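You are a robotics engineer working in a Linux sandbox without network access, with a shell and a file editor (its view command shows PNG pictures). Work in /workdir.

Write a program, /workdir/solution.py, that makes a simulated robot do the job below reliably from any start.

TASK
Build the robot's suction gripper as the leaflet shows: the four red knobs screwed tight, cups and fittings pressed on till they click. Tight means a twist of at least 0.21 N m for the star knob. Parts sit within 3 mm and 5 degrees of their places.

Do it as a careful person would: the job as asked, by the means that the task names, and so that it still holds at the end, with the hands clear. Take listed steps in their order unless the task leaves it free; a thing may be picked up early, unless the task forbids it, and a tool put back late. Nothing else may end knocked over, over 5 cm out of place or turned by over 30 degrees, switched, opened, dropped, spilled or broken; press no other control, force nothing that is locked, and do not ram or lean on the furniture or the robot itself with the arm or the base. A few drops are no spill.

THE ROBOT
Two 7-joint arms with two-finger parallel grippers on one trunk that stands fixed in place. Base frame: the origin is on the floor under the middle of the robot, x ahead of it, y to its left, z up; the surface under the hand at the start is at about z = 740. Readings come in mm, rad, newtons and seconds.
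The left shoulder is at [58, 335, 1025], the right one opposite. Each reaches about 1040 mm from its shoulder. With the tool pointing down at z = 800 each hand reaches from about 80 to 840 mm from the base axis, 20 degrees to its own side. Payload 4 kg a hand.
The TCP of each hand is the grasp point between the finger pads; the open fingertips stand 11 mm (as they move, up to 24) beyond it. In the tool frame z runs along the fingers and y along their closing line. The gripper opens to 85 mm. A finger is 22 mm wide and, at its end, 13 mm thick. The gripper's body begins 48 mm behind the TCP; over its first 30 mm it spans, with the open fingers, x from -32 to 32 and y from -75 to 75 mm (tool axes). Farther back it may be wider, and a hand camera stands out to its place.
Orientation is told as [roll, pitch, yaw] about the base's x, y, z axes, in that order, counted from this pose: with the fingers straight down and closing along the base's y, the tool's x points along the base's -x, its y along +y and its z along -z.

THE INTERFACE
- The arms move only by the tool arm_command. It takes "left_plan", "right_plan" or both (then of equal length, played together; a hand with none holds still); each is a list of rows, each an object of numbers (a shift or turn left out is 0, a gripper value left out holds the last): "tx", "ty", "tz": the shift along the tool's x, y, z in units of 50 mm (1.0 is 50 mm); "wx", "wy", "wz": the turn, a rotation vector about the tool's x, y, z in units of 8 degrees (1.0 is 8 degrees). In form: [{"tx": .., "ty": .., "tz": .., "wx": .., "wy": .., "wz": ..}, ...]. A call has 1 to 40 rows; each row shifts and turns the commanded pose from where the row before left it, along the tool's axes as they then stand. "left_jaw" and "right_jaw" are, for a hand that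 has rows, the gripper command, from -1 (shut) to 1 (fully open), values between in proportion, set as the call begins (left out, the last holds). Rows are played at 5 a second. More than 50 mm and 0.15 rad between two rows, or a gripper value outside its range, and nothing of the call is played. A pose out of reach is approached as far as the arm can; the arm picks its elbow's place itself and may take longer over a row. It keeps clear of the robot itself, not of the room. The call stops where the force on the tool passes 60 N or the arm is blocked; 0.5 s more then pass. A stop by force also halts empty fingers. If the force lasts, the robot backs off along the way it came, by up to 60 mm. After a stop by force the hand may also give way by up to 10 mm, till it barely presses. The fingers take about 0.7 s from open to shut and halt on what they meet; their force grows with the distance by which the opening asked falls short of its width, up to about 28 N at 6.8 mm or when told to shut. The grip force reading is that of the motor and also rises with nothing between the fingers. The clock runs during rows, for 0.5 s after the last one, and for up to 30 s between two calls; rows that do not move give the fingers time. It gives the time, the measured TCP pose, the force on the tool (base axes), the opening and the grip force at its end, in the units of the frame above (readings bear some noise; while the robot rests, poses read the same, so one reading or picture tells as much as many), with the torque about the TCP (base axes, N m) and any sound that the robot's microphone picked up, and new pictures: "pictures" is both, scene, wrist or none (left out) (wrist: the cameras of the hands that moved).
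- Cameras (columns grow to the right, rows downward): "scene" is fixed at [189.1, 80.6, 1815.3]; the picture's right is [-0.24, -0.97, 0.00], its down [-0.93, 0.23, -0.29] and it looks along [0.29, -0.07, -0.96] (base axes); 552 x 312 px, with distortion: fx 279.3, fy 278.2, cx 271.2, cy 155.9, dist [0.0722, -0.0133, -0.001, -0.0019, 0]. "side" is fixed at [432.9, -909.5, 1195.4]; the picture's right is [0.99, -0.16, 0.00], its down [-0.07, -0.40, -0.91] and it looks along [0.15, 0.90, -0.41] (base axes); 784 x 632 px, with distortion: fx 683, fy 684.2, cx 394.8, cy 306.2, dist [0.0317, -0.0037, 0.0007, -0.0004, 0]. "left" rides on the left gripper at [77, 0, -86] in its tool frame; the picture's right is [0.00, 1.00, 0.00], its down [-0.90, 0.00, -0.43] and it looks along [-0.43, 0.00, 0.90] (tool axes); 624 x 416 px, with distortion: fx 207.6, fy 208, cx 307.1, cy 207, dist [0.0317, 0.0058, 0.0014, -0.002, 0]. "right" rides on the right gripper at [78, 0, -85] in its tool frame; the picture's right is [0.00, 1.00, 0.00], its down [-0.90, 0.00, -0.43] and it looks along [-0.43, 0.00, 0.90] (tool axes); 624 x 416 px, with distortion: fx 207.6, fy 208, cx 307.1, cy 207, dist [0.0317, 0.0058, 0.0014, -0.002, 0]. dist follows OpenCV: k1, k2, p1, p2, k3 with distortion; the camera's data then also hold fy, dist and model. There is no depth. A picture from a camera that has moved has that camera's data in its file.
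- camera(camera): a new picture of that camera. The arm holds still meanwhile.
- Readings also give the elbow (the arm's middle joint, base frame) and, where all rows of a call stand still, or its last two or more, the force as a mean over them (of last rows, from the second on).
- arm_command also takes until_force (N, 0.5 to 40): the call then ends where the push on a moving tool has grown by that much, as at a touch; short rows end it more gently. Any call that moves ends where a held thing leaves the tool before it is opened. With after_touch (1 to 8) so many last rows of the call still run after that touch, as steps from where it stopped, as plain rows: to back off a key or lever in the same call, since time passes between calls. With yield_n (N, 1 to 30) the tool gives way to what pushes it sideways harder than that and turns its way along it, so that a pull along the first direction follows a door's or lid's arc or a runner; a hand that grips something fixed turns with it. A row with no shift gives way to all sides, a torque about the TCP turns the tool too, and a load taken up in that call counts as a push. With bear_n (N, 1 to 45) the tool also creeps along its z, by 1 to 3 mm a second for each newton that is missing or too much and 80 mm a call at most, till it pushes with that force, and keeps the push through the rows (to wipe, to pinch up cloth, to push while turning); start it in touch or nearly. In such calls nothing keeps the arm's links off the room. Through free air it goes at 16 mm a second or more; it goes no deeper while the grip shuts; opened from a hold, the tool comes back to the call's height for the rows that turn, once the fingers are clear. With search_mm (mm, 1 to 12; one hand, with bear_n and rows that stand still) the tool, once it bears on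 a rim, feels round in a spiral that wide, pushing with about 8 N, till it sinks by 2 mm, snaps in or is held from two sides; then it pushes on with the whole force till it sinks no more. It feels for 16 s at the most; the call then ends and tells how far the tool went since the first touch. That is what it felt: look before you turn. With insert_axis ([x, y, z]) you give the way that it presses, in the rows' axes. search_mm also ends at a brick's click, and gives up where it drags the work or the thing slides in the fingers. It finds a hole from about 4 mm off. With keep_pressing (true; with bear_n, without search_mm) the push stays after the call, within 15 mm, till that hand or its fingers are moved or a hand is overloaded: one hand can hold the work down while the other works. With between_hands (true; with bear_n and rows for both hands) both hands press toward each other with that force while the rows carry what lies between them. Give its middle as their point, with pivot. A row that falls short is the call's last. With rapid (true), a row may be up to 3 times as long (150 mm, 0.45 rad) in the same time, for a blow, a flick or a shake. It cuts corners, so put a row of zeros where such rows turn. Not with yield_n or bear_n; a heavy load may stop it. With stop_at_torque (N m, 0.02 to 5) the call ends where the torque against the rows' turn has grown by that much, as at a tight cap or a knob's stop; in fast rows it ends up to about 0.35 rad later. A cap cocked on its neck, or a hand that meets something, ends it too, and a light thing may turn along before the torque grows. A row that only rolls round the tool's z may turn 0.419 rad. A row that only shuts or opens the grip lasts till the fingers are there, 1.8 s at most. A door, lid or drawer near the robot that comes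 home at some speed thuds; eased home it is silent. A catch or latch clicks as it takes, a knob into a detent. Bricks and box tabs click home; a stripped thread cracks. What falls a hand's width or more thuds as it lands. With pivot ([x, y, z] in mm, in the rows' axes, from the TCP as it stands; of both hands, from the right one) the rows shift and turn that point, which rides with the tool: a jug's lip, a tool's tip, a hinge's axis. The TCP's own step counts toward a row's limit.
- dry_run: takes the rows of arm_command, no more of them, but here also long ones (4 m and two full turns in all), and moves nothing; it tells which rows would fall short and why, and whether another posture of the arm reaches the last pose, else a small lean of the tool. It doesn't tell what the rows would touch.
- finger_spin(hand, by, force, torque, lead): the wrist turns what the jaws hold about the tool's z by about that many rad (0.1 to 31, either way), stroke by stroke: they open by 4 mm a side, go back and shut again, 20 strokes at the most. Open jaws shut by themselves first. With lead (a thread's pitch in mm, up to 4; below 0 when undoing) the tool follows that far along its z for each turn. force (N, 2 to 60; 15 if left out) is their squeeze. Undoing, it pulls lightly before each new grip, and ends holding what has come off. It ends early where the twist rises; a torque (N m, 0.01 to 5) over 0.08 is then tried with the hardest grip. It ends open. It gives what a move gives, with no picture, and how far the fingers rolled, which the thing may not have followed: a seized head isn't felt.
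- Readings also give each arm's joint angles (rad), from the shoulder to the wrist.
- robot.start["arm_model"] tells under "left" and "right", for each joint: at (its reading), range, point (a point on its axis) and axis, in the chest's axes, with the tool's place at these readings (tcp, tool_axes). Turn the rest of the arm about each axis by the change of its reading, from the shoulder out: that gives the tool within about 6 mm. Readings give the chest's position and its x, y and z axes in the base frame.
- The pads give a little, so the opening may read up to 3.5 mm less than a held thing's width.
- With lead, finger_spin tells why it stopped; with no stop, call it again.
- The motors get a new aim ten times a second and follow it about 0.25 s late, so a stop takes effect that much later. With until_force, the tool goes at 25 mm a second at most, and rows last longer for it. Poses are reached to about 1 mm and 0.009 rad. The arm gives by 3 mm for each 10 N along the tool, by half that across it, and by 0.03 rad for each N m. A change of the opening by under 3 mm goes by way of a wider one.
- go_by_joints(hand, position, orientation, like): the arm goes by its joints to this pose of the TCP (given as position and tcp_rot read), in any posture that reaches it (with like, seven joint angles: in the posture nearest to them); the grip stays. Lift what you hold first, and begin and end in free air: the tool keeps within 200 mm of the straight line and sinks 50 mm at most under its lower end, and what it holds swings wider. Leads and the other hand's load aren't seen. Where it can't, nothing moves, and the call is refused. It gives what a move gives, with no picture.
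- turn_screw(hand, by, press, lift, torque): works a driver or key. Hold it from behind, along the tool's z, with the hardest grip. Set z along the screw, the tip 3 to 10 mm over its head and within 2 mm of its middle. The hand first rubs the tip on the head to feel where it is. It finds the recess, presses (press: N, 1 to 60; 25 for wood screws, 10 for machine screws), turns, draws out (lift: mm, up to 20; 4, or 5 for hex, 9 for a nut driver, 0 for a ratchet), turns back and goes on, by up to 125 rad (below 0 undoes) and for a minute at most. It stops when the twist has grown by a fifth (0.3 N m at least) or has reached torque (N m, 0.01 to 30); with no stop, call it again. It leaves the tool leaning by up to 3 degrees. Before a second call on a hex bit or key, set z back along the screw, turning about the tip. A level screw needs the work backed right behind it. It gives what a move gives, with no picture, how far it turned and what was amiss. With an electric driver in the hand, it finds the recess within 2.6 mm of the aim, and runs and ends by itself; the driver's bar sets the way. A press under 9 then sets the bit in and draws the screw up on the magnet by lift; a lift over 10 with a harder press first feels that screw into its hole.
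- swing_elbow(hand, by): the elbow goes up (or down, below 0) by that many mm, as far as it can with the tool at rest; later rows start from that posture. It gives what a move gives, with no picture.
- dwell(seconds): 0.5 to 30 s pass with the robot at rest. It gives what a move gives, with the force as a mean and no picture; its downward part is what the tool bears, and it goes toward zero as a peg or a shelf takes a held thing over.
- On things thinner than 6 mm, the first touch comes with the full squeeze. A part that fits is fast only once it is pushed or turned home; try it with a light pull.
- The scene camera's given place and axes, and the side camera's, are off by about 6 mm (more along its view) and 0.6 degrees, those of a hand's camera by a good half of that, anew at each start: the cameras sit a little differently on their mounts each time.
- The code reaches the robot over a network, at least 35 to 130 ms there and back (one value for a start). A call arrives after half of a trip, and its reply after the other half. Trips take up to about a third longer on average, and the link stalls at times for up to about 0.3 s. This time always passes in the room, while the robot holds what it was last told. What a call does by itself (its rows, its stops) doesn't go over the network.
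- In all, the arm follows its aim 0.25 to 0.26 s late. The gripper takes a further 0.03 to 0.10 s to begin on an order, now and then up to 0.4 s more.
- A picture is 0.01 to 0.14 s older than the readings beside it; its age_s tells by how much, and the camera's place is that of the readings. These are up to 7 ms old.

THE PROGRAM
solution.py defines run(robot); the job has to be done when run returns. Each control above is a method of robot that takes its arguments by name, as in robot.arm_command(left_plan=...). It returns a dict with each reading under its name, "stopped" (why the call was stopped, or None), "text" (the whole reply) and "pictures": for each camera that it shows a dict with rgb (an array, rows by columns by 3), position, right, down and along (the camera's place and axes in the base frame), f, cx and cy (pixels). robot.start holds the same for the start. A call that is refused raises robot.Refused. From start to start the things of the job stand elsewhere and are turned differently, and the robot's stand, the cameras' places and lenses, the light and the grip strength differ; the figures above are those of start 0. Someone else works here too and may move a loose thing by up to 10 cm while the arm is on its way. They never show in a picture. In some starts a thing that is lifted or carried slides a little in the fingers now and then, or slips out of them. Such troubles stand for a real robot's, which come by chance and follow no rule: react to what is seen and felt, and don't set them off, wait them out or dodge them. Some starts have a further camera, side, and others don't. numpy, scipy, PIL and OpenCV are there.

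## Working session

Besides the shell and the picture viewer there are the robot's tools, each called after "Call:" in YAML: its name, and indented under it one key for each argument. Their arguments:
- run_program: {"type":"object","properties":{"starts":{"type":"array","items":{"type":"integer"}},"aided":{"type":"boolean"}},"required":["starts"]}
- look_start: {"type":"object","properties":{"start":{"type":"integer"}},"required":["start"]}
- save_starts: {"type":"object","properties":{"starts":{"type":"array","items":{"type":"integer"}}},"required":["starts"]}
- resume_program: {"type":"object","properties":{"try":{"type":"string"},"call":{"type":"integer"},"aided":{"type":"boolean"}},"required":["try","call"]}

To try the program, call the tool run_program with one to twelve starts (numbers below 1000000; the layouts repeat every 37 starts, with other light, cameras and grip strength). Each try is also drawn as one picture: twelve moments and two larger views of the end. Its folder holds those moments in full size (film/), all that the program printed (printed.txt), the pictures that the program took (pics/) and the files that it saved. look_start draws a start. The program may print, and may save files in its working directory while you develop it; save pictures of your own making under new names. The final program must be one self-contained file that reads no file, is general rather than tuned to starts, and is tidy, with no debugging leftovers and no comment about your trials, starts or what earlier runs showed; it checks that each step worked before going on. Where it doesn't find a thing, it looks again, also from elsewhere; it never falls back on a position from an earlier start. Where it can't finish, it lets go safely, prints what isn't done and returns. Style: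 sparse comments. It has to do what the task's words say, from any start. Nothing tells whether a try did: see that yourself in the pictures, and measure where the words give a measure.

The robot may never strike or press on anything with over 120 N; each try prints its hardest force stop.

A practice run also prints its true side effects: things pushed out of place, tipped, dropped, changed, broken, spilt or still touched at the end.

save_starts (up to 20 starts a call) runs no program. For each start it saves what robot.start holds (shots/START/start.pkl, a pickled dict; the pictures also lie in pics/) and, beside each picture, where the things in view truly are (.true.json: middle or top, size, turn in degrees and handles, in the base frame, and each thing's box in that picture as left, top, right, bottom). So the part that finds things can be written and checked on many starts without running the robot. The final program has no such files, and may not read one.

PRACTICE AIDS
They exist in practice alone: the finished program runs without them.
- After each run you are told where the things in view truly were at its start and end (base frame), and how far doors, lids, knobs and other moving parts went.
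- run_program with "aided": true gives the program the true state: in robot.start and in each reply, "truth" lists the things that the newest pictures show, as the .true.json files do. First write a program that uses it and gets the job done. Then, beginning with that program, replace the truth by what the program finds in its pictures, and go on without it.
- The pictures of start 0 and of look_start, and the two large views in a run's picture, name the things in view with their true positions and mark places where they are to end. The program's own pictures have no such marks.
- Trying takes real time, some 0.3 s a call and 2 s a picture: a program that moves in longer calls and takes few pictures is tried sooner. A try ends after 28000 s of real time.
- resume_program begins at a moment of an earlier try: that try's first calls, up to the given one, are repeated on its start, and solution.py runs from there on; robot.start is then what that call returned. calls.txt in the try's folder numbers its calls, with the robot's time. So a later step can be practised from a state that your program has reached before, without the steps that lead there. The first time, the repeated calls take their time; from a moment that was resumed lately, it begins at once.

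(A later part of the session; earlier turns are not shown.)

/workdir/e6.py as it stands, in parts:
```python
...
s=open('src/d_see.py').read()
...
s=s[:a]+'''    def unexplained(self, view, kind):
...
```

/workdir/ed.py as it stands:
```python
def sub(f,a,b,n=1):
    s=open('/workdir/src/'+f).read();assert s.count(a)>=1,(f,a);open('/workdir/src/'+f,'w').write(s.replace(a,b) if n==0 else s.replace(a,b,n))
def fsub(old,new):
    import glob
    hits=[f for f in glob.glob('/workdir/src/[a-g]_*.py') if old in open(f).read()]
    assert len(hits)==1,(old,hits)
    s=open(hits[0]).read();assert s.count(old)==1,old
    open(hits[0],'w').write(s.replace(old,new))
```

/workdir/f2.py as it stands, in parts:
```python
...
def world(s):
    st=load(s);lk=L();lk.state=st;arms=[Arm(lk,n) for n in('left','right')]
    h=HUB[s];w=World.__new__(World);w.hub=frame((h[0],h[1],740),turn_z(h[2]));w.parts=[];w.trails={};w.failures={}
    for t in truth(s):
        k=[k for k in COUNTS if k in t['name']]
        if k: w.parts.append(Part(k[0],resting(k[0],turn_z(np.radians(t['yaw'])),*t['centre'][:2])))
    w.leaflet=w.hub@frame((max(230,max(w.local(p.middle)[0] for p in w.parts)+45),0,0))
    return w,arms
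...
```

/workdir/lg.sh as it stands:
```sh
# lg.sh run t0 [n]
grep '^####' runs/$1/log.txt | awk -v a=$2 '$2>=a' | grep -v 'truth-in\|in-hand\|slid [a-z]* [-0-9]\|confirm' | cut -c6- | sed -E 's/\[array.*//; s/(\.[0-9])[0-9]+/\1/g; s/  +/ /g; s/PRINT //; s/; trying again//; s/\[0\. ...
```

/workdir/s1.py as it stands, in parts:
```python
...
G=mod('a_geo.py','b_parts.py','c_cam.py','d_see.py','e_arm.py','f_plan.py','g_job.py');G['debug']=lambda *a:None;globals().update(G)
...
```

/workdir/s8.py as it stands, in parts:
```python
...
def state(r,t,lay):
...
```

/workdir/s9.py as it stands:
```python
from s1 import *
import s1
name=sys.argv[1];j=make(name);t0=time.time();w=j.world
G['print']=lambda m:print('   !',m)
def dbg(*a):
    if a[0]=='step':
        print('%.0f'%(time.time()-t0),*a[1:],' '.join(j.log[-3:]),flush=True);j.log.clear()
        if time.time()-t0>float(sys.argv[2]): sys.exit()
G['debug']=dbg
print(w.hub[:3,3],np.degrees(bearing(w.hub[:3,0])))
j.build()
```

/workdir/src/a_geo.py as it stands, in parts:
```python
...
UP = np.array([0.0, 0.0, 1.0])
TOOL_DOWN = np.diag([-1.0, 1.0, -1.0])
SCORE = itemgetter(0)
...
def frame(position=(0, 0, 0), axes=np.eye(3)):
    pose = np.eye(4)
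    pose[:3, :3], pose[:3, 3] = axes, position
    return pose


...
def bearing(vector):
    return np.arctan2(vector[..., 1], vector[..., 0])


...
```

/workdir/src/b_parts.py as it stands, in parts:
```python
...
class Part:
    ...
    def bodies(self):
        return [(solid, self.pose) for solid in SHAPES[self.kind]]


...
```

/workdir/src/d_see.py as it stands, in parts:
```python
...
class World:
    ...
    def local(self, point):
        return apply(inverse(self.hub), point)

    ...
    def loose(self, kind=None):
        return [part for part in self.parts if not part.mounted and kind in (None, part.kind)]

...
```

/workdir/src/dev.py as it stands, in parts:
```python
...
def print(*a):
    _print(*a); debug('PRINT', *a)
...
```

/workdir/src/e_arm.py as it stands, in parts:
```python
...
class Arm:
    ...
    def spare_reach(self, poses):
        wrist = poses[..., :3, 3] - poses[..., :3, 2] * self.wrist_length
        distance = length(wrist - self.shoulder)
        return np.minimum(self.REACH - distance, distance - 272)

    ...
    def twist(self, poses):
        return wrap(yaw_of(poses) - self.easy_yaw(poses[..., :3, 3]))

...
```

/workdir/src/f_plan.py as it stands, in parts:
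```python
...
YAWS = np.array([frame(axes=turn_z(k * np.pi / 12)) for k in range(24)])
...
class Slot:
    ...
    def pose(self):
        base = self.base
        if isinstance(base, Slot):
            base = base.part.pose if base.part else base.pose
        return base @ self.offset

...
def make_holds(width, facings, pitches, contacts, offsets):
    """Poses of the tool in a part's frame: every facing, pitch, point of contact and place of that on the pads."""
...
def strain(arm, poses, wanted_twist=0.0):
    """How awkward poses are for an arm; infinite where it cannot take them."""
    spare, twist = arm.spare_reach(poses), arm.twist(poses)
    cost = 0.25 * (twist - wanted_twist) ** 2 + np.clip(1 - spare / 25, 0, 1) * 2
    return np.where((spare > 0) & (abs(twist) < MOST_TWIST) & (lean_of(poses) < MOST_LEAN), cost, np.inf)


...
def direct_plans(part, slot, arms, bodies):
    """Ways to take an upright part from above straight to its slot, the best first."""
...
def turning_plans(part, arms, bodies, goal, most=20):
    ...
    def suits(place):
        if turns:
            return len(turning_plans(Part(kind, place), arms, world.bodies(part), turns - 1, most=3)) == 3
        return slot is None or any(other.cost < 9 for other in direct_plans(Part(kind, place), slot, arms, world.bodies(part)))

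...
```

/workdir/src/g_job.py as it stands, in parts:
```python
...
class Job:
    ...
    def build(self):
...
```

```bash
cd /workdir; sh lg.sh 037_start217 130 70; cat src/b_parts.py; cat s1.py
```

```text
135 pick boom left cost 0.7 lean 0 
167 > ejector [-94.6 -141.5 20.5] blocked 5
177 pick ejector right cost 0.2 lean 0 
179 ejector is not as it was.
179 > cup [88.8 -137.6 15.] blocked 5
185 pick cup right cost 0.5 lean 10 
207 > knob [-135.2 84.2 10.] blocked 4
217 pick knob left cost 0.2 lean 0 
239 > knob [-121.1 4.6 10.] blocked 3
250 pick knob right cost 1.3 lean 10 
271 > boom [-9.8 273.7 9.4] blocked 2
279 pick boom left cost 0.7 lean 0 
306 > boom [-9.2 350.8 9.4] blocked 2
310 pick boom left cost 0.7 lean 0 
321 forget boom [-9.2 351.5 9.4]
321 boom slipped out of the fingers.
331 found boom [-8.7 350.3 9.4] 0.4
344 settle boom 7828.3 5828.6 7944.8 [0. 0. 1.] [0.0 -0.0 1.] 
344 > boom [128.1 384.7 9.4] blocked 2
364 pick boom left cost 1.0 lean 0 
394 > boom [-136.7 351.5 9.4] blocked 2
399 pick boom left cost 1.0 lean 0 
424 > boom [141.9 424.2 9.4] blocked 2
428 pick boom left cost 0.8 lean 0 
452 > boom [64.8 474.8 9.4] blocked 2
454 pick boom left cost 0.8 lean 0 
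478 > ejector [-96.3 -140.6 20.5] blocked 2
485 pick ejector left cost 0.2 lean 0 
519 settle ejector 4239.1 1846.5 4396.8 [0. 0. 1.] [0.0 -0.0 1.] 
519 > boom [140.9 424.8 9.4] blocked 1
527 pick boom left cost 0.7 lean 0 
555 > boom [62.6 475.5 9.4] blocked 1
559 pick boom left cost 0.7 lean 0 
585 > boom [140.1 425.9 9.4] blocked 1
589 pick boom left cost 0.7 lean 0 
616 > boom [63.7 471.2 9.4] blocked 1
619 pick boom left cost 0.7 lean 0 
644 > boom [56.6 188.8 9.4] blocked 0
648 pick boom left cost 2.9 lean 0 
667 touch [0.8 -0.1 0.0] [-1.9 0.4 1.9]
672 mounted boom 0.8 0.6
680 push [0.3 -0.0 -0.1] [0.2 0.1 0.8] 0
681 > boom [140.7 425.2 9.4] blocked 1
686 pick boom left cost 0.7 lean 0 
711 > boom [66.2 472.1 9.4] blocked 1
714 pick boom left cost 0.7 lean 0 
737 > boom [139.1 427.1 9.4] blocked 1
740 pick boom left cost 0.7 lean 0 
766 > boom [63.2 474.9 9.4] blocked 1
768 pick boom left cost 0.7 lean 0 
792 > boom [141.5 422.9 9.4] blocked 1
796 pick boom left cost 0.7 lean 0 
820 > boom [64.0 475.0 9.4] blocked 1
823 pick boom left cost 0.7 lean 0 
846 > boom [142.4 425.7 9.4] blocked 1
848 pick boom left cost 0.7 lean 0 
872 > boom [66.3 477.1 9.4] blocked 1
876 pick boom left cost 0.7 lean 0 
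902 > boom [142.0 425.3 9.4] blocked 1
906 pick boom left cost 0.7 lean 0 
932 > boom [64.6 474.7 9.4] blocked 1
935 pick boom left cost 0.7 lean 0 
961 > boom [141.4 423.8 9.4] blocked 1
964 pick boom left cost 0.7 lean 0 
989 > boom [65.6 476.9 9.4] blocked 1
994 pick boom left cost 0.7 lean 0 
1020 > boom [142.0 425.2 9.4] blocked 1
1024 pick boom left cost 0.7 lean 0 
1049 > boom [66.9 475.1 9.4] blocked 1
1053 pick boom left cost 0.7 lean 0 
# ---------------------------------------------------------------- shapes

class Solid:
    """An upright prism with rounded corners, between heights low and high of its frame."""

    def __init__(self, colour, low, high, half_x, half_y=None, corner=0.0, x=0.0, y=0.0, yaw=0.0, taper=1.0):
        if half_y is None:
            half_y = corner = half_x
        self.colour, self.corner = colour, corner * max(taper, 1)
        self.pose = frame((x, y, (low + high) / 2), turn_z(yaw))
        self.half = np.array([half_x * max(taper, 1), half_y * max(taper, 1), (high - low) / 2])
        angles = (np.arange(20) + 0.5) * np.pi / 10 if corner else (np.arange(4) + 0.5) * np.pi / 2
        ring = np.stack([np.cos(angles), np.sin(angles), 0 * angles], 1)
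        ring = ring * corner + np.sign(ring) * [half_x - corner, half_y - corner, 0]
        self.corners = apply(self.pose, np.vstack([ring - UP * self.half[2], ring * taper + UP * self.half[2]]))

    def distance(self, points, place):
        pose = place @ self.pose
        q = abs((points - pose[:3, 3]) @ pose[:3, :3]) - self.half + [self.corner, self.corner, 0]
        x, y, z = q[..., 0], q[..., 1], q[..., 2]
        flat = np.hypot(np.maximum(x, 0), np.maximum(y, 0)) + np.minimum(np.maximum(x, y), 0) - self.corner
        return np.hypot(np.maximum(flat, 0), np.maximum(z, 0)) + np.minimum(np.maximum(flat, z), 0)


SHAPES = {
    "boom": [Solid("grey", 0, 16, 55, 11), Solid("dark", 16, 16.1, 3.5, x=-37), Solid("dark", -0.1, 0, 3.5, x=-37),
             Solid("brass", 16, 21, 7.5, x=38), Solid("brass", 21, 31, 4, x=38)],
    "knob": [Solid("red", 0, 7.5, 7.5), Solid("red", 7.5, 20, 11.5)]
            + [Solid("red", 7.5, 20, 14, 4, 4, yaw=k * np.pi / 3) for k in range(3)],
    "cup": [Solid("blue", 0, 12, 9), Solid("blue", 12, 18, 10, taper=1.7), Solid("blue", 18, 22, 17, taper=0.8),
            Solid("blue", 22, 30, 13.6, taper=1.47)],
    "filter": [Solid("glossy", 0, 14, 14), Solid("orange", 14, 35, 13), Solid("glossy", 35, 42, 13.7)],
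    "ejector": [Solid("grey", 0, 10, 30, 12), Solid("green", 10, 31, 30, 12), Solid("brass", 31, 41, 3, x=18)],
    "silencer": [Solid("dark", 0, 13, 7.7), Solid("white", 13, 38, 8)],
    "sensor": [Solid("steel", 0, 15, 10.5), Solid("steel", 15, 32, 9), Solid("yellow", 32, 47, 9)],
}

PLATE_HALF, PLATE_UNDER, PLATE_TOP = 95.0, 48.0, 60.0
PLATE_LEVEL = TABLE + PLATE_TOP
TABLE_NEAR, TABLE_FAR, TABLE_SIDE = -210.0, 540.0, 650.0
DIAGONALS = np.radians([45, -45, 135, -135])
STUD_RADIUS, STUD_TOP = 75.0, 84.0

HUB_FOOT = ([Solid("dark", 0, 8, 60, 73), Solid("orange", 8, PLATE_UNDER, 44)]
            + [Solid("dark", 8, 13, 6, x=x, y=y) for x in (-48, 48) for y in (-61, 61)])
PLATE = Solid("slate", PLATE_UNDER, PLATE_TOP, PLATE_HALF, PLATE_HALF, 11)
HUB_TOP = ([PLATE, Solid("brass", PLATE_TOP, 71, 6, x=60), Solid("steel", PLATE_TOP, 70, 4.5, x=-60),
            Solid("brass", PLATE_TOP, 69, 5, 23, 5)]
           + [Solid("dark", PLATE_TOP, 66, 20, 18, 0, *heading(a)[:2] * 84, yaw=a) for a in DIAGONALS]
           + [Solid("steel", PLATE_TOP, STUD_TOP, 3, 3, 3, *heading(a)[:2] * STUD_RADIUS) for a in DIAGONALS])
LEAFLET_HALF = 213.0
LEAFLET_BOARD = Solid("white", -6, 315, 6, LEAFLET_HALF + 12)
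LEAFLET_STAND = Solid("white", 0, 240, 45, LEAFLET_HALF + 8, x=45)
LEAFLET_FOOT = Solid("white", 0, 8, 100, LEAFLET_HALF + 8, x=98)

COUNTS = {"boom": 4, "knob": 4, "cup": 4, "filter": 1, "ejector": 1, "silencer": 1, "sensor": 1}
ROUND, OBLONG = ("cup", "filter", "silencer", "sensor"), ("boom", "ejector")
KEY_COLOUR = {"knob": "red", "cup": "blue", "ejector": "green", "boom": "pale", "filter": "orange",
              "sensor": "yellow", "silencer": "white"}

# The ways a part can lie when it is not upright, as turns about its x and y in degrees.
SPILLS = {
    "boom": [(90, 0), (-90, 0), (180, -9), (0, 90), (0, -90), *itertools.product((0, 90, 180, -90), (38, -38))],
    "knob": [(180, 0), (90, 0), (50, 0)],
    "cup": [(180, 0), (60, 0), (90, 0)],
    "filter": [(90, 0), (180, 0)],
    "ejector": [(90, 0), (-90, 0), (0, 90), (0, -90), (180, -12)],
    "silencer": [(90, 0), (180, 0)],
    "sensor": [(92.5, 0), (180, 0)],
}


def skin(kind):
    """Points along the edges of a part."""
    points = []
    for solid in SHAPES[kind] if kind != "knob" else [SHAPES[kind][0], Solid("red", 7.5, 20, 14)]:
        for ring in np.split(solid.corners, 2):
            for a, b in zip(ring, np.roll(ring, 1, 0)):
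                points += list(np.linspace(a, b, int(length(b - a) / 6) + 1, endpoint=False))
    return np.array(points)


SKINS = {kind: skin(kind) for kind in SHAPES}
MIDDLES = {kind: UP * SKINS[kind][:, 2].max() * (0.3 if kind == "boom" else 0.5) for kind in SHAPES}


def resting(kind, axes, x, y, level=TABLE):
    """The pose of a part with these axes whose middle is over (x, y) and which lies at this level."""
    middle = axes @ MIDDLES[kind]
    return frame((x - middle[0], y - middle[1], level - (SKINS[kind] @ axes[2]).min()), axes)


class Part:
    def __init__(self, kind, pose, sureness=0.0):
        self.kind, self.pose, self.sureness = kind, pose, sureness
        self.mounted, self.examined, self.failures, self.moves = False, True, 0, 0
        self.meant_for = None

    @property
    def middle(self):
        return apply(self.pose, MIDDLES[self.kind])

    @property
    def level(self):
        """The height of what it lies on: the table, the plate or something on the plate."""
        lowest = apply(self.pose, SKINS[self.kind])[:, 2].min()
        return lowest if lowest > PLATE_LEVEL + 8 else PLATE_LEVEL if self.middle[2] > PLATE_LEVEL else TABLE

    @property
    def daring(self):
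        """How much of the usual clearance is given up once attempts on this part have failed."""
        return 0.75 * np.clip(self.failures - 1, 0, 4)

    @property
    def upright(self):
        return self.pose[2, 2] > 0.97

    def bodies(self):
        return [(solid, self.pose) for solid in SHAPES[self.kind]]


def fingertip(opening):
    """How far the fingertips stand beyond the TCP."""
    return np.sqrt(57.5 ** 2 - (opening / 2 - 5.7) ** 2) - 33.1


def hand_pieces(opening):
    """One half of the hand as groups of balls (x, y, z, radius) in the tool's frame."""
    tip, y = fingertip(opening), opening / 2
    pad = [(x, y + d, tip - s, 0) for x in (-11, 11) for d in (0, 7) for s in np.arange(0, 39, 4.0)]
    pad += [(x, y + d, tip, 0) for x in (-5.5, 0, 5.5) for d in (0, 7)]
    pad += [(0, y + 3.5, tip - s, 3.5) for s in (8, 16, 24, 32)]
    back = [(k * (7 + s / 7.5), y + 10 + s * 0.49, tip - s, 0) for k in (-1, 0, 1) for s in np.linspace(6, 45, 9)]
    back += [(k * 7, y + d, tip - 49, 6.5) for k in (-1, 1) for d in (8, 17, 26)]
    link = [(k * 14, (y + 7.5) * (1 - f) + 13.2 * f, (tip - 44.5) * (1 - f) - 77.5 * f, 6)
            for k in (-1, 1) for f in np.linspace(0, 1, 9)]
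    outer = [(k * 7, 69 - 6 * f, -41 - 47 * f, 7) for k in (-1, 1) for f in np.linspace(0, 1, 6)]
    palm = [(0, 10, -67, 19), (0, 13, -85, 29)]
    rest = [(84, 8, -99, 22), (55, 0, -115, 10), (60, 25, -152, 22)]
    rest += [(-55, y, -z, 0) for y in (0, 18) for z in (84, 103, 122)]
    rest += [(0, 0, -z, 39) for z in (112, 140, 165, 190)] + [(0, 0, -z, 48) for z in (230, 270, 310)]
    return [np.array(piece, float) for piece in (pad, back, link, outer, palm, rest)]


def hand_balls(opening):
    half = np.vstack(hand_pieces(opening))
    return np.vstack([half, half[half[:, 1] > 0] * [1, -1, 1, 1]])


def distances(points, bodies, radii=0.0, cap=20.0):
    """How far each ball is from the nearest body, up to cap."""
    points = np.asarray(points, np.float32)
    radii = np.broadcast_to(radii, len(points))
    least = np.full(len(points), cap)
    low, high = (points - (radii[:, None] + cap)).T.copy(), (points + (radii[:, None] + cap)).T.copy()
    box_low, box_high = low.min(1, initial=np.inf), high.max(1, initial=-np.inf)
    for solid, place in bodies:
        corners = apply(place, solid.corners)
        a, b = corners.min(0), corners.max(0)
        if (a < box_high).all() and (b > box_low).all():
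            near = np.flatnonzero((low[2] < b[2]) & (low[1] < b[1]) & (high[1] > a[1]) & (low[0] < b[0]) & (high[0] > a[0]))
            least[near] = np.minimum(least[near], solid.distance(points[near], place) - radii[near])
    return least


def gaps(poses, balls, bodies, cap=20.0, floor=TABLE):
    """For each pose, the least distance of the balls that ride on it from the bodies and the table."""
    poses = np.reshape(poses, (-1, 4, 4))
    points = (balls[:, :3] @ poses[:, :3, :3].transpose(0, 2, 1) + poses[:, None, :3, 3]).reshape(-1, 3)
    radii = np.tile(balls[:, 3], len(poses))
    least = np.minimum(distances(points, bodies, radii, cap), points[:, 2] - radii - floor)
    return least.reshape(len(poses), len(balls)).min(1)


def part_balls(kind, pose=np.eye(4)):
    return np.pad(apply(pose, SKINS[kind]), ((0, 0), (0, 1)))
# planner-only simulation: s1.py layouts... (m12 = mirrored)
from tl import *
G=mod('a_geo.py','b_parts.py','c_cam.py','d_see.py','e_arm.py','f_plan.py','g_job.py');G['debug']=lambda *a:None;globals().update(G)
import f2
np.set_printoptions(suppress=True,precision=0,linewidth=200)
class L: pass
class Done(Exception): pass
def make(name):
    s=int(name.lstrip('m'));w0,_=f2.world(s);lk=L();lk.state=load(s)
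    M=np.diag([1,-1,1,1.]) if name[0]=='m' else np.eye(4);mir=lambda T:M@T@M
    w=World.__new__(World);w.hub=mir(w0.hub);w.trails={};w.failures={};w.leaflet=mir(w0.leaflet);w.parts=[Part(p.kind,mir(p.pose),1) for p in w0.parts]
    j=Sim.__new__(Sim);j.link=lk;j.both=[SimArm(lk,n) for n in('left','right')];j.world=w;j.held=None;j.slots=leaflet_steps(w.hub);j.log=[];j.views=[]
    j.arms=[a for a in j.both if a.spare_reach(frame(w.hub[:3,3]+UP*130,TOOL_DOWN))>-25];j.random=np.random.default_rng(0)
    for a in j.both: a.at=a.aim=a.rest_pose();a.parked=True;a.open=85
    return j
class SimArm(Arm):
    at=None
    pose=property(lambda s:s.at if s.at is not None else Arm.pose.fget(s))
    opening=property(lambda s:s.open)
    def read(s,w): return np.array([0,.5,0,1.4,0,1.4,-s.side*s.twist(s.aim)]) if w=='joint angles' else Arm.read(s,w)
    def can_follow(s,g): return True
    def move(s,*g,**k): s.at=s.aim=g[-1];s.parked=False;return True
    def set_jaws(s,o): s.open=o;return o
    def unwind(s): pass
class Sim(Job):
    def look(s,arm): pass
    def look_at(s,*a,**k): pass
    def search(s): pass
    def examine(s,p): p.examined=True;p.sureness=1
    def check_hold(s): return True
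    def check_grip(s): pass
    def pick(s,plan):
        T=grip_pose(plan.part,plan.hold,plan.skew);plan.arm.move(shifted(T,plan.way_out+UP*22));plan.arm.open=plan.width;s.held=plan
        s.log.append('%s:%s%s'%(plan.part.kind[:3],plan.arm.name[0],'/%.0f'%np.degrees(lean_of(T)) if lean_of(T)>.3 else ''))
    def rake(s,part,strokes): s.log.append('RAKE(%s %.1f)'%(part.kind,strokes[0].plan.cost));Job.rake(s,part,strokes)
    def mount(s,slot,plans):
        plans=sorted(plans,key=lambda p:p.cost+.8*p.arm.parked);plan=s.choose(plans[:8]);s.pick(plan);s.log.pop()
        s.go(plan.arm,shifted(plan.place@plan.hold,UP*(slot.entry+18)));plan.arm.move(plan.place@plan.hold)
        p=plan.part;p.pose,p.mounted,slot.part=shifted(slot.pose,-UP*6*(p.kind=='knob')),True,p;s.release();s.log.append('L' if p.kind=='boom' and abs(apply(plan.hold,(0,0,20))[0]-12)<12 else '.')
    def step(s,slot):
        s.n=getattr(s,'n',0)+1
        if s.n>40: raise Done
        Job.step(s,slot)
    surveyed=True;doubts=0
    def unlatched(s): return []
if __name__=='__main__':
  for name in sys.argv[1:]:
    j=make(name);t0=time.time();G['print']=lambda m:j.log.append('['+m[:44]+']')
    try: j.build();r='ok'
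    except (Trouble,Done) as e: r='FAIL '+str(e)
    print(name,r,'%.0fs'%(time.time()-t0),' '.join(j.log).replace('. ','.')[:420],flush=True)
```

```bash
cd /workdir; timeout 200 python s9.py 32 100; cat src/e_arm.py
```

```text
[610. -50. 740.] 0.0
1 boom boom [-25. 298.   9.] blocked 5 
8 boom ejector [ -95. -140.   20.] blocked 5 boo:l
9 boom cup [  89. -138.   15.] blocked 4 eje:l
11 boom knob [-135.   84.   10.] blocked 3 cup:r
13 boom knob [-121.    5.   10.] blocked 2 kno:l
14 boom boom [-10. 275.   9.] blocked 1 kno:r
18 boom boom [127. 384.   9.] blocked 1 boo:l
23 boom boom [-138.  351.    9.] blocked 2 boo:l
24 boom boom [165. 400.   9.] blocked 1 boo:l
25 boom boom [ 55. 188.   9.] blocked 0 boo:l
25 boom boom [-110.  325.    9.] blocked 0 .
25 boom boom [-60. 450.   9.] blocked 0 .
26 boom boom [140. 475.   9.] blocked 0 .
26 knob knob [-118.  222.   10.] blocked 0 .
26 knob knob [-160. -175.   10.] blocked 0 .
27 knob knob [150. 278.  10.] blocked 0 .
27 knob knob [-160.  175.   10.] blocked 0 .
27 cup cup [ -16. -203.   15.] blocked 0 .
27 cup cup [  -3. -404.   15.] blocked 0 .
27 cup cup [-142. -464.   15.] blocked 0 .
27 cup cup [  90. -225.   15.] blocked 0 .
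28 filter filter [ 141. -305.   21.] blocked 0 .
28 ejector ejector [ 15. 375.  20.] blocked 0 .
28 silencer silencer [ 210. -265.   19.] blocked 0 .
28 sensor sensor [  20. -340.   24.] blocked 0 .
# ---------------------------------------------------------------- arms

class Link:
    """Calls to the robot; keeps the last readings and counts the parts heard to snap in and to pop out."""

    def __init__(self, robot):
        self.robot, self.state = robot, robot.start
        self.snaps = self.pops = 0

    def call(self, control, **arguments):
        try:
            reply = getattr(self.robot, control)(**arguments)
        except self.robot.Refused as refusal:
            raise Trouble(f"{control} was refused: {refusal}")
        if "left_position" in reply:
            self.state = reply
        heard = " ".join(line for line in reply["text"].splitlines() if line.startswith("heard"))
        self.snaps += heard.count("snap") + heard.count("click")
        self.pops += heard.count("pop")
        return reply


class Arm:
    REACH = 726.0

    def __init__(self, link, name):
        self.link, self.name = link, name
        self.side = 1 if name == "left" else -1
        model = link.state["arm_model"][name]
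        chest = frame(link.state["chest position"], np.array(link.state["chest axes"]).T)
        self.shoulder = apply(chest, model["point"][1])
        self.wrist_length = length(np.subtract(model["point"][5], model["tcp"]))
        self.aim = self.pose
        self.given_mount = self.mount = inverse(self.pose) @ View(link.state["pictures"][name]).given
        self.parked, self.lens = False, None

    def read(self, what):
        return np.array(self.link.state[f"{self.name}_{what}"], float)

    @property
    def pose(self):
        return frame(self.read("position"), Rotation.from_euler("xyz", self.read("tcp_rot")).as_matrix() @ TOOL_DOWN)

    @property
    def opening(self):
        return float(self.read("grip_width"))

    def spare_reach(self, poses):
        wrist = poses[..., :3, 3] - poses[..., :3, 2] * self.wrist_length
        distance = length(wrist - self.shoulder)
        return np.minimum(self.REACH - distance, distance - 272)

    def easy_yaw(self, position):
        """The yaw at which the last joint is in the middle of its range."""
        return bearing(position - self.shoulder) + self.side * 3.0

    def twist(self, poses):
        return wrap(yaw_of(poses) - self.easy_yaw(poses[..., :3, 3]))

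    def within_reach(self, pose):
        """The pose, moved towards the shoulder or away from it until it can be reached."""
        out = apply(pose, -UP * self.wrist_length) - self.shoulder
        step = heading(bearing(out)) * (10 if length(out) < 500 else -10)
        for _ in range(80):
            if self.spare_reach(pose) > 0:
                break
            pose = shifted(pose, step)
        return pose

    def path(self, goals, step=40, swing=0.13, first=None):
        """Poses from the present aim through the goals; the yaw goes the way round that the wrist allows."""
        poses = [self.aim if first is None else first]
        joint = -self.side * self.read("joint angles")[6] if first is None else 0
        twist = joint + wrap(self.twist(poses[0]) - joint)
        for goal in goals:
            start = poses[-1]
            (yaw0, lean0), (yaw1, lean1) = yaw_and_lean(start[:3, :3]), yaw_and_lean(goal[:3, :3])
            way = goal[:3, 3] - start[:3, 3]
            drift = wrap(self.easy_yaw(goal[:3, 3]) - self.easy_yaw(start[:3, 3]))
            spin = wrap(yaw1 - yaw0)
            if abs(spin) > 0.3 or length(way) > 150:
                spin = self.twist(goal) - twist + drift
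            twist += spin - drift
            count = int(max(length(way) / step, (abs(spin) + length(lean1 - lean0)) / swing) + 0.999) or 1
            poses += [frame(start[:3, 3] + way * f, tool_axes(yaw0 + spin * f, lean0 + (lean1 - lean0) * f))
                      for f in np.arange(1, count + 1) / count]
            if goal is not goals[-1] and 15 < step < 50:
                poses.append(poses[-1])
        return poses

    @staticmethod
    def rows(poses):
        steps = [inverse(a) @ b for a, b in zip(poses, poses[1:])]
        return [dict(zip(("tx", "ty", "tz", "wx", "wy", "wz"),
                         map(float, (*s[:3, 3] / 50, *np.degrees(turn_vector(s[:3, :3])) / 8)))) for s in steps]

    def can_follow(self, goals):
        for coarse in (1, 2, 4, 8):
            rows = self.rows(self.path(goals, 120 * coarse, 0.35 * coarse))
            if len(rows) <= 40:
                break
        try:
            return "every row is in reach" in self.link.call("dry_run", **{f"{self.name}_plan": rows})["text"]
        except Trouble:
            return False

    def play(self, rows, opening=None, **options):
        self.parked = False
        if opening is not None:
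            options[f"{self.name}_jaw"] = float(np.clip(opening / 42.5 - 1, -1, 1))
        return self.link.call("arm_command", **{f"{self.name}_plan": rows}, **options)

    def move(self, *goals, step=40, opening=None, **options):
        """Goes through the goals; tells whether it got to the last one."""
        poses = self.path(goals, step)
        for first in range(0, len(poses) - 1, 40):
            stretch = poses[first:first + 41]
            reply = self.play(self.rows(stretch), opening, **options)
            if reply["stopped"] and "as was asked" in reply["stopped"]:
                origin, way = stretch[-2][:3, 3], stretch[-1][:3, 3] - stretch[-2][:3, 3]
                way /= length(way) + 1e-9
                self.aim = frame(origin + way * (way @ (self.pose[:3, 3] - origin)), stretch[-1][:3, :3])
                return False
            if reply["stopped"] or length(self.pose[:3, 3] - stretch[-1][:3, 3]) > 25 or "as far as" in reply["text"]:
                self.aim = self.pose
                return False
            self.aim = stretch[-1]
        return True

    def set_jaws(self, opening):
        self.play([{}], opening)
        return self.opening

    def look(self):
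        reply = self.play([{}, {}], pictures="wrist")
        self.aim = self.pose
        return View(reply["pictures"][self.name], self)

    def rest_pose(self):
        spot = np.array([*self.shoulder[:2], TABLE + 350]) + heading(self.side * 0.75) * 440
        return frame(spot, tool_axes(self.easy_yaw(spot) - self.side))

    def unwind(self):
        """Near the rest pose, brings joints that have wandered far back to a plain posture."""
        joints = self.read("joint angles")
        at_rest = length(self.pose[:3, 3] - self.rest_pose()[:3, 3]) < 130 and self.pose[2, 3] > TABLE + 300
        if at_rest and (abs(joints[[0, 2, 4]]).max() > 1.9 or joints[[1, 5]].min() < 0):
            self.link.call("go_by_joints", hand=self.name, position=self.read("position").tolist(),
                           orientation=self.read("tcp_rot").tolist(), like=[self.side * 0.75, 0.4, 0, 1.4, 0, 1.4, self.side])
            self.aim = self.pose

    def shift(self, way, force=6, step=10):
        """Moves straight until the tool meets something; tells whether it went all the way."""
        return self.move(shifted(self.aim, way), step=step, until_force=force)

    def bear(self, rows, **options):
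        reply = self.play(rows, **options)
        self.aim = self.pose
        return reply
```

```bash
cd /workdir; sh lg.sh 037_start217 1050 140 | grep -v 'pick boom left cost 0.7' | head -80; cat s8.py
```

```text
1081 > boom [141.4 424.9 9.4] blocked 1
1109 > boom [66.3 474.2 9.4] blocked 1
1139 > boom [142.4 423.3 9.4] blocked 1
1168 > boom [65.4 474.9 9.4] blocked 1
1198 > boom [142.8 424.7 9.4] blocked 1
1226 > boom [64.7 477.3 9.4] blocked 1
1255 > boom [137.2 425.5 9.4] blocked 1
1284 > boom [64.3 474.1 9.4] blocked 1
1314 > boom [141.7 426. 9.4] blocked 1
1343 > boom [66.7 475.0 9.4] blocked 1
1372 > boom [141.3 424.1 9.4] blocked 1
1404 > boom [66.3 476.5 9.4] blocked 1
1434 > boom [142.3 425.8 9.4] blocked 1
1464 > boom [63.7 474.6 9.4] blocked 1
1493 > boom [141.2 425.0 9.4] blocked 1
1524 > boom [64.4 476.0 9.4] blocked 1
1555 > boom [139.6 425.3 9.4] blocked 1
1586 > boom [65.2 477.5 9.4] blocked 1
1615 > boom [141.1 425.3 9.4] blocked 1
1647 > boom [65.0 477.4 9.4] blocked 1
1677 > boom [138.8 424.2 9.4] blocked 1
1707 > boom [65.9 474.8 9.4] blocked 1
1736 > boom [141.7 426.6 9.4] blocked 1
1767 > boom [67.1 475.0 9.4] blocked 1
1796 > boom [138.9 425.9 9.4] blocked 1
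1825 > boom [64.3 476.8 9.4] blocked 1
1856 > boom [141.2 426.3 9.4] blocked 1
1886 > boom [65.9 474.2 9.4] blocked 1
1915 > boom [139.8 424.2 9.4] blocked 1
1945 > boom [64.9 474.5 9.4] blocked 1
1972 > boom [139.0 425.2 9.4] blocked 1
1998 > boom [65.5 475.3 9.4] blocked 1
2024 > boom [141.1 427.3 9.4] blocked 1
2049 > boom [65.6 474.3 9.4] blocked 1
2074 > boom [140.6 425.1 9.4] blocked 1
2099 > boom [65.7 474.4 9.4] blocked 1
2124 > boom [138.2 423.5 9.4] blocked 1
2150 > boom [65.4 474.8 9.4] blocked 1
2175 > boom [140.5 426.9 9.4] blocked 1
2198 > boom [66.5 475.5 9.4] blocked 1
2222 > boom [138.7 426.1 9.4] blocked 1
2246 > boom [65.4 474.7 9.4] blocked 1
2270 > boom [140.7 426.4 9.4] blocked 1
2294 > boom [65.2 473.8 9.4] blocked 1
2317 > boom [140.3 425.6 9.4] blocked 1
2341 > boom [65.8 477.4 9.4] blocked 1
2365 > boom [139.8 425.1 9.4] blocked 1
2399 settle boom 6411.3 4732.6 6493.6 [0. 0. 1.] [-0.0 0.0 1.] 
2399 > boom [63.1 474.3 9.4] blocked 1
2426 forget boom [61.9 475.1 9.4]
2426 boom slipped out of the fingers.
2432 found boom [142.3 415.4 9.4] 0.3
2443 settle boom 8076.7 5493.2 8110.8 [0. 0. 1.] [-0.0 -0.0 1.] 
2443 > boom [-105.4 473.7 9.4] blocked 1
2453 pick boom left cost 0.9 lean 0 
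2476 > boom [-35.9 498.9 9.4] blocked 0
2479 pick boom left cost 10.5 lean 23 
2500 touch [0.1 0.0 -0.0] [-0.8 -0.7 0.2]
2506 mounted boom 0.8 0.6
2521 push [-0.4 1.1 -0.4] [-1.1 -0.5 3.2] 0
2523 > boom [-8.6 351.0 9.4] blocked 0
2531 pick boom left cost 2.1 lean 0 
2550 touch [-0.3 -0.6 24.3] [0. 0.5 0.]
2557 touch [-0.0 1.5 0.0] [-2.1 -0.6 3.3]
2562 mounted boom 0.8 0.5
2568 push [0.7 1.1 -0.2] [0.1 0.4 0.8] 0
2570 > boom [142.7 416.4 9.4] blocked 0
2573 pick boom left cost 4.4 lean 0 
2595 touch [-0.2 -0.3 5.1] [-3.4 0.3 0.2]
2602 ^^^^^^^^^^^^^^^^^^^^^^^^^^^^^^^
2602 real 3063 sim 2602 cpu 767
from s1 import *
import q7
def state(r,t,lay):
    V,w0=q7.setup(r);j=make(str(lay));w=j.world;w.hub=w0.hub;w.leaflet=w0.leaflet;j.slots=leaflet_steps(w.hub);i=q7.vat(r,t);P=[]
    for k in range(i,max(i-25,0),-1):
        for p in q7.true_parts(r,k):
            if sum(q.kind==p.kind for q in P)<COUNTS[p.kind] and not any(q.kind==p.kind and length(q.middle-p.middle)<20 for q in P):
                q=Part(p.kind,p.pose,1);q.mounted=p.mounted;P.append(q)
    w.parts=P
    for s in j.slots:
        s.part=next((p for p in P if p.mounted and p.kind==s.kind and length(p.pose[:3,3]-s.pose[:3,3])<10),None)
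    return j,w
if __name__=='__main__':
    j,w=state('025_start152',1119,4);b=w.loose('boom')[0];slot=next(s for s in j.slots if not s.part)
    print(len(w.parts),w.local(b.middle),np.degrees(bearing(b.pose[:3,0])),w.local(slot.pose[:3,3]))
    for y in (-549,-400,-300):
        print(y,[round(min([p.cost for p in direct_plans(Part('boom',resting('boom',turn_z(a),*apply(w.hub,(65,y,0))[:2])),slot,j.arms,w.bodies(b))]+[99]),1) for a in np.radians(np.arange(-180,180,30))])
    print([round(p.cost,1) for p in direct_plans(b,slot,j.arms,w.bodies(b))],j.forecast()[1])
    j,w=state('025_start158',1195,10);c=min(w.loose('cup'),key=lambda p:length(w.local(p.middle)[:2]-[-109,-148]))
    print(w.local(c.middle),[gaps(shifted(c.pose,UP*z),part_balls('cup'),w.bodies(c))[0].round(1) for z in range(5,100,8)])
    j,w=state('025_start152',1119,4);b=w.loose('boom')[0];slot=next(s for s in j.slots if not s.part)
    plan=loose_plans(b,j.arms,w.bodies(b))[0];plan.arm.move(b.pose@plan.hold)
    for pl in itertools.islice(free_places(w,j.slots,j.arms,plan,slot,()),4): print(w.local(pl[:3,3]),round(np.degrees(bearing(pl[:3,0]))),[round(p.cost,1) for p in direct_plans(Part('boom',pl),slot,j.arms,w.bodies(b))])
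```

```bash
cd /workdir; cat > s10.py <<'E'
from s8 import *
j,w=state('037_start217',711,32)
slot=next(s for s in j.slots if not s.part)
print('slot',w.local(slot.pose[:3,3]),np.degrees(bearing(slot.pose[:3,0])), [a.name for a in j.arms])
for a in j.arms:
    print(a.name,a.shoulder,a.spare_reach(frame(slot.pose[:3,3]+UP*30,TOOL_DOWN)))
    for along in (-27,-40,-16,12):
      for pitch in (0,-.2,.2,-.4,.4,-.6,.6):
        holds=make_holds(22,YAWS[::12],[pitch],[(along,0,13.4)],[(0,4.6)])
        pl=slot.pose@holds
        print(' ',along,pitch,a.spare_reach(pl),np.round(np.degrees(a.twist(pl))),np.round(strain(a,pl),1))
for p in w.loose(): print(p.kind,w.local(p.middle),round(np.degrees(bearing(p.pose[:3,0]))))
E
python s10.py
```

```text
slot [ 79.2 -79.2  60. ] -44.798810363265616 ['left', 'right']
left [  60.1  335.5 1024.8] -64.51792228917714
  -27 0 [-38.6 -38.6] [179.  -1.] [inf inf]
  -27 -0.2 [  26.2 -101.6] [179.  -1.] [inf inf]
  -27 0.2 [-101.6   26.2] [179.  -1.] [inf  0.]
  -27 -0.4 [  90.3 -161.1] [179.  -0.] [inf inf]
  -27 0.4 [-161.1   90.3] [180.  -1.] [inf  0.]
  -27 -0.6 [ 150.4 -215.5] [179.  -0.] [inf inf]
  -27 0.6 [-215.5  150.4] [180.  -1.] [inf  0.]
  -40 0 [-25.9 -25.9] [179.  -1.] [inf inf]
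  -40 -0.2 [ 38.9 -88.9] [179.  -1.] [inf inf]
  -40 0.2 [-88.9  38.9] [179.  -1.] [inf  0.]
  -40 -0.4 [ 102.9 -148.3] [179.  -1.] [inf inf]
  -40 0.4 [-148.3  102.9] [179.  -1.] [inf  0.]
  -40 -0.6 [ 163.  -202.6] [179.  -1.] [inf inf]
  -40 0.6 [-202.6  163. ] [179.  -1.] [inf  0.]
  -16 0 [-49.3 -49.3] [180.  -0.] [inf inf]
  -16 -0.2 [  15.5 -112.4] [180.  -0.] [inf inf]
  -16 0.2 [-112.4   15.5] [180.  -0.] [inf 0.8]
  -16 -0.4 [  79.6 -171.9] [179.  -0.] [inf inf]
  -16 0.4 [-171.9   79.6] [180.  -1.] [inf  0.]
  -16 -0.6 [ 139.7 -226.4] [179.  -0.] [inf inf]
  -16 0.6 [-226.4  139.7] [180.  -1.] [inf  0.]
  12 0 [-76.7 -76.7] [180.  -0.] [inf inf]
  12 -0.2 [ -11.8 -139.9] [180.  -0.] [inf inf]
  12 0.2 [-139.9  -11.8] [180.  -0.] [inf inf]
  12 -0.4 [  52.3 -199.6] [180.  -0.] [inf inf]
  12 0.4 [-199.6   52.3] [180.  -0.] [inf  0.]
  12 -0.6 [ 112.3 -254.1] [180.  -0.] [inf inf]
  12 0.6 [-254.1  112.3] [180.  -0.] [inf  0.]
right [  57.2 -334.5 1024.8] 51.421484997328776
  -27 0 [62.6 62.6] [107. -73.] [0.9 0.4]
  -27 -0.2 [88.3 33.9] [107. -73.] [0.9 0.4]
  -27 0.2 [33.9 88.3] [107. -73.] [0.9 0.4]
  -27 -0.4 [109.5   3.5] [106. -72.] [0.9 2.1]
  -27 0.4 [  3.5 109.5] [108. -74.] [2.6 0.4]
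  -27 -0.6 [124.7 -27.1] [106. -72.] [0.9 inf]
  -27 0.6 [-27.1 124.7] [108. -74.] [inf 0.4]
  -40 0 [67.9 67.9] [106. -74.] [0.9 0.4]
  -40 -0.2 [92.5 40.2] [106. -74.] [0.8 0.4]
  -40 0.2 [40.2 92.5] [106. -74.] [0.9 0.4]
  -40 -0.4 [112.5  10.7] [105. -73.] [0.8 1.6]
  -40 0.4 [ 10.7 112.5] [107. -75.] [2.  0.4]
  -40 -0.6 [126.5 -19.2] [105. -73.] [0.8 inf]
  -40 0.6 [-19.2 126.5] [107. -75.] [inf 0.4]
  -16 0 [58. 58.] [108. -72.] [0.9 0.4]
  -16 -0.2 [84.6 28.4] [108. -72.] [0.9 0.4]
  -16 0.2 [28.4 84.6] [108. -72.] [0.9 0.4]
  -16 -0.4 [106.7  -2.7] [107. -72.] [0.9 inf]
  -16 0.4 [ -2.7 106.7] [108. -73.] [inf 0.4]
  -16 -0.6 [123.  -33.9] [107. -71.] [0.9 inf]
  -16 0.6 [-33.9 123. ] [109. -73.] [inf 0.4]
  12 0 [45.4 45.4] [110. -70.] [0.9 0.4]
  12 -0.2 [74.3 13.8] [110. -70.] [0.9 1.3]
  12 0.2 [13.8 74.3] [110. -70.] [1.8 0.4]
  12 -0.4 [ 98.9 -19. ] [109. -69.] [0.9 inf]
  12 0.4 [-19.   98.9] [111. -71.] [inf 0.4]
  12 -0.6 [117.6 -51.7] [109. -69.] [0.9 inf]
  12 0.6 [-51.7 117.6] [111. -71.] [inf 0.4]
boom [-105.3  473.4    8.8] -45
boom [ -8.7 351.1   8.8] 166
boom [ 67.7 471.8   8.8] 165
knob [151.  277.5  10. ] -1
cup [ -81.9 -278.7   15. ] -137
knob [-117.2  222.4   10. ] -15
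cup [  -4.4 -404.    15. ] 153
knob [-158.7 -226.4   10. ] -165
cup [ -16.6 -202.9   15. ] -126
knob [-157.3  178.6   10. ] -180
cup [-143.6 -463.5   15. ] 172
filter [ 140.  -305.5   21. ] 114
ejector [ -8.1 249.1  20. ] -135
silencer [ 209.1 -265.7   19. ] 149
sensor [  18.9 -340.    23. ] 173
```

```bash
cd /workdir; cp -r src src_bak5; cat > e9.py <<'E'
from ed import fsub
fsub('-16: 1, 12: 6}','-16: 1, 12: 9}')
fsub('if cost < 2 + 3 * part.moves}','if cost < 2 + 4 * part.moves}')
fsub('''    def suits(place):
        if turns:
            return len(turning_plans(Part(kind, place), arms, world.bodies(part), turns - 1, most=3)) == 3
        return slot is None or any(other.cost < 9 for other in direct_plans(Part(kind, place), slot, arms, world.bodies(part)))
''','''    def drawback(place):
        there = Part(kind, place)
        there.moves = 2
        if turns:
            return 10 * (3 - len(turning_plans(there, arms, world.bodies(part), turns - 1, most=3)))
        return min((other.cost for other in direct_plans(there, slot, arms, world.bodies(part))), default=99) if slot else 0
''')
fsub('''                if suits(places[i]):
                    yield places[i]
                    break
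                spare.append(places[i])
    yield from spare
''','''                spare.append((drawback(places[i]), places[i]))
                if spare[-1][0] < 9:
                    yield spare.pop()[1]
                    break
    yield from (place for _, place in sorted(spare, key=SCORE))
''')
E
python e9.py; cat > s11.py <<'E'
from s8 import *
j,w=state('037_start217',711,32)
t0=time.time()
G['print']=lambda m:print('   !',m)
def dbg(*a):
    if a[0]=='step':
        print('%.0f'%(time.time()-t0),*a[1:],' '.join(j.log[-3:]),flush=True);j.log.clear()
        if time.time()-t0>100: sys.exit()
G['debug']=dbg
j.build()
E
timeout 200 python s11.py | head -20;  timeout 200 python s9.py 32 100 | head -16
```

```text
1 boom boom [ -8.7 351.1   8.8] blocked 1 
4 boom boom [-85.  325.    9.4] blocked 1 boo:l
6 boom boom [ 15.  375.    9.4] blocked 0 boo:l
6 boom boom [-105.3  473.4    8.8] blocked 0 L
6 boom boom [ 67.7 471.8   8.8] blocked 0 .
7 knob knob [-117.2  222.4   10. ] blocked 0 .
7 knob knob [-158.7 -226.4   10. ] blocked 0 .
7 knob knob [-157.3  178.6   10. ] blocked 0 .
7 knob knob [151.  277.5  10. ] blocked 0 .
8 cup cup [ -16.6 -202.9   15. ] blocked 0 .
8 cup cup [ -81.9 -278.7   15. ] blocked 0 .
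8 cup cup [  -4.4 -404.    15. ] blocked 0 .
8 cup cup [-143.6 -463.5   15. ] blocked 0 .
8 filter filter [ 140.  -305.5   21. ] blocked 0 .
8 ejector ejector [ -8.1 249.1  20. ] blocked 0 .
9 silencer silencer [ 209.1 -265.7   19. ] blocked 0 .
9 sensor sensor [  18.9 -340.    23. ] blocked 0 .
[610. -50. 740.] 0.0
1 boom boom [-25. 298.   9.] blocked 5 
9 boom ejector [ -95. -140.   20.] blocked 5 boo:l
10 boom cup [  89. -138.   15.] blocked 4 eje:l
13 boom knob [-135.   84.   10.] blocked 3 cup:r
14 boom knob [-121.    5.   10.] blocked 2 kno:l
15 boom boom [-10. 275.   9.] blocked 1 kno:r
20 boom boom [ 55. 188.   9.] blocked 0 boo:l
21 boom boom [ 40. 325.   9.] blocked 0 .
21 boom boom [-138.  351.    9.] blocked 0 L
21 boom boom [127. 384.   9.] blocked 0 .
22 knob knob [-118.  222.   10.] blocked 0 .
22 knob knob [-160. -175.   10.] blocked 0 .
22 knob knob [150. 278.  10.] blocked 0 .
22 knob knob [-160.  175.   10.] blocked 0 .
23 cup cup [ -16. -203.   15.] blocked 0 .Traceback (most recent call last):
  File "/workdir/s9.py", line 11, in <module>
    j.build()
    ~~~~~~~^^
  File "g_job.py", line 584, in build
  File "/workdir/s1.py", line 43, in step
    Job.step(s,slot)
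    ~~~~~~~~^^^^^^^^
  File "g_job.py", line 564, in step
  File "/workdir/s9.py", line 7, in dbg
    print('%.0f'%(time.time()-t0),*a[1:],' '.join(j.log[-3:]),flush=True);j.log.clear()
    ~~~~~^^^^^^^^^^^^^^^^^^^^^^^^^^^^^^^^^^^^^^^^^^^^^^^^^^^^^^^^^^^^^^^^
BrokenPipeError: [Errno 32] Broken pipe
Exception ignored on flushing sys.stdout:
BrokenPipeError: [Errno 32] Broken pipe
```

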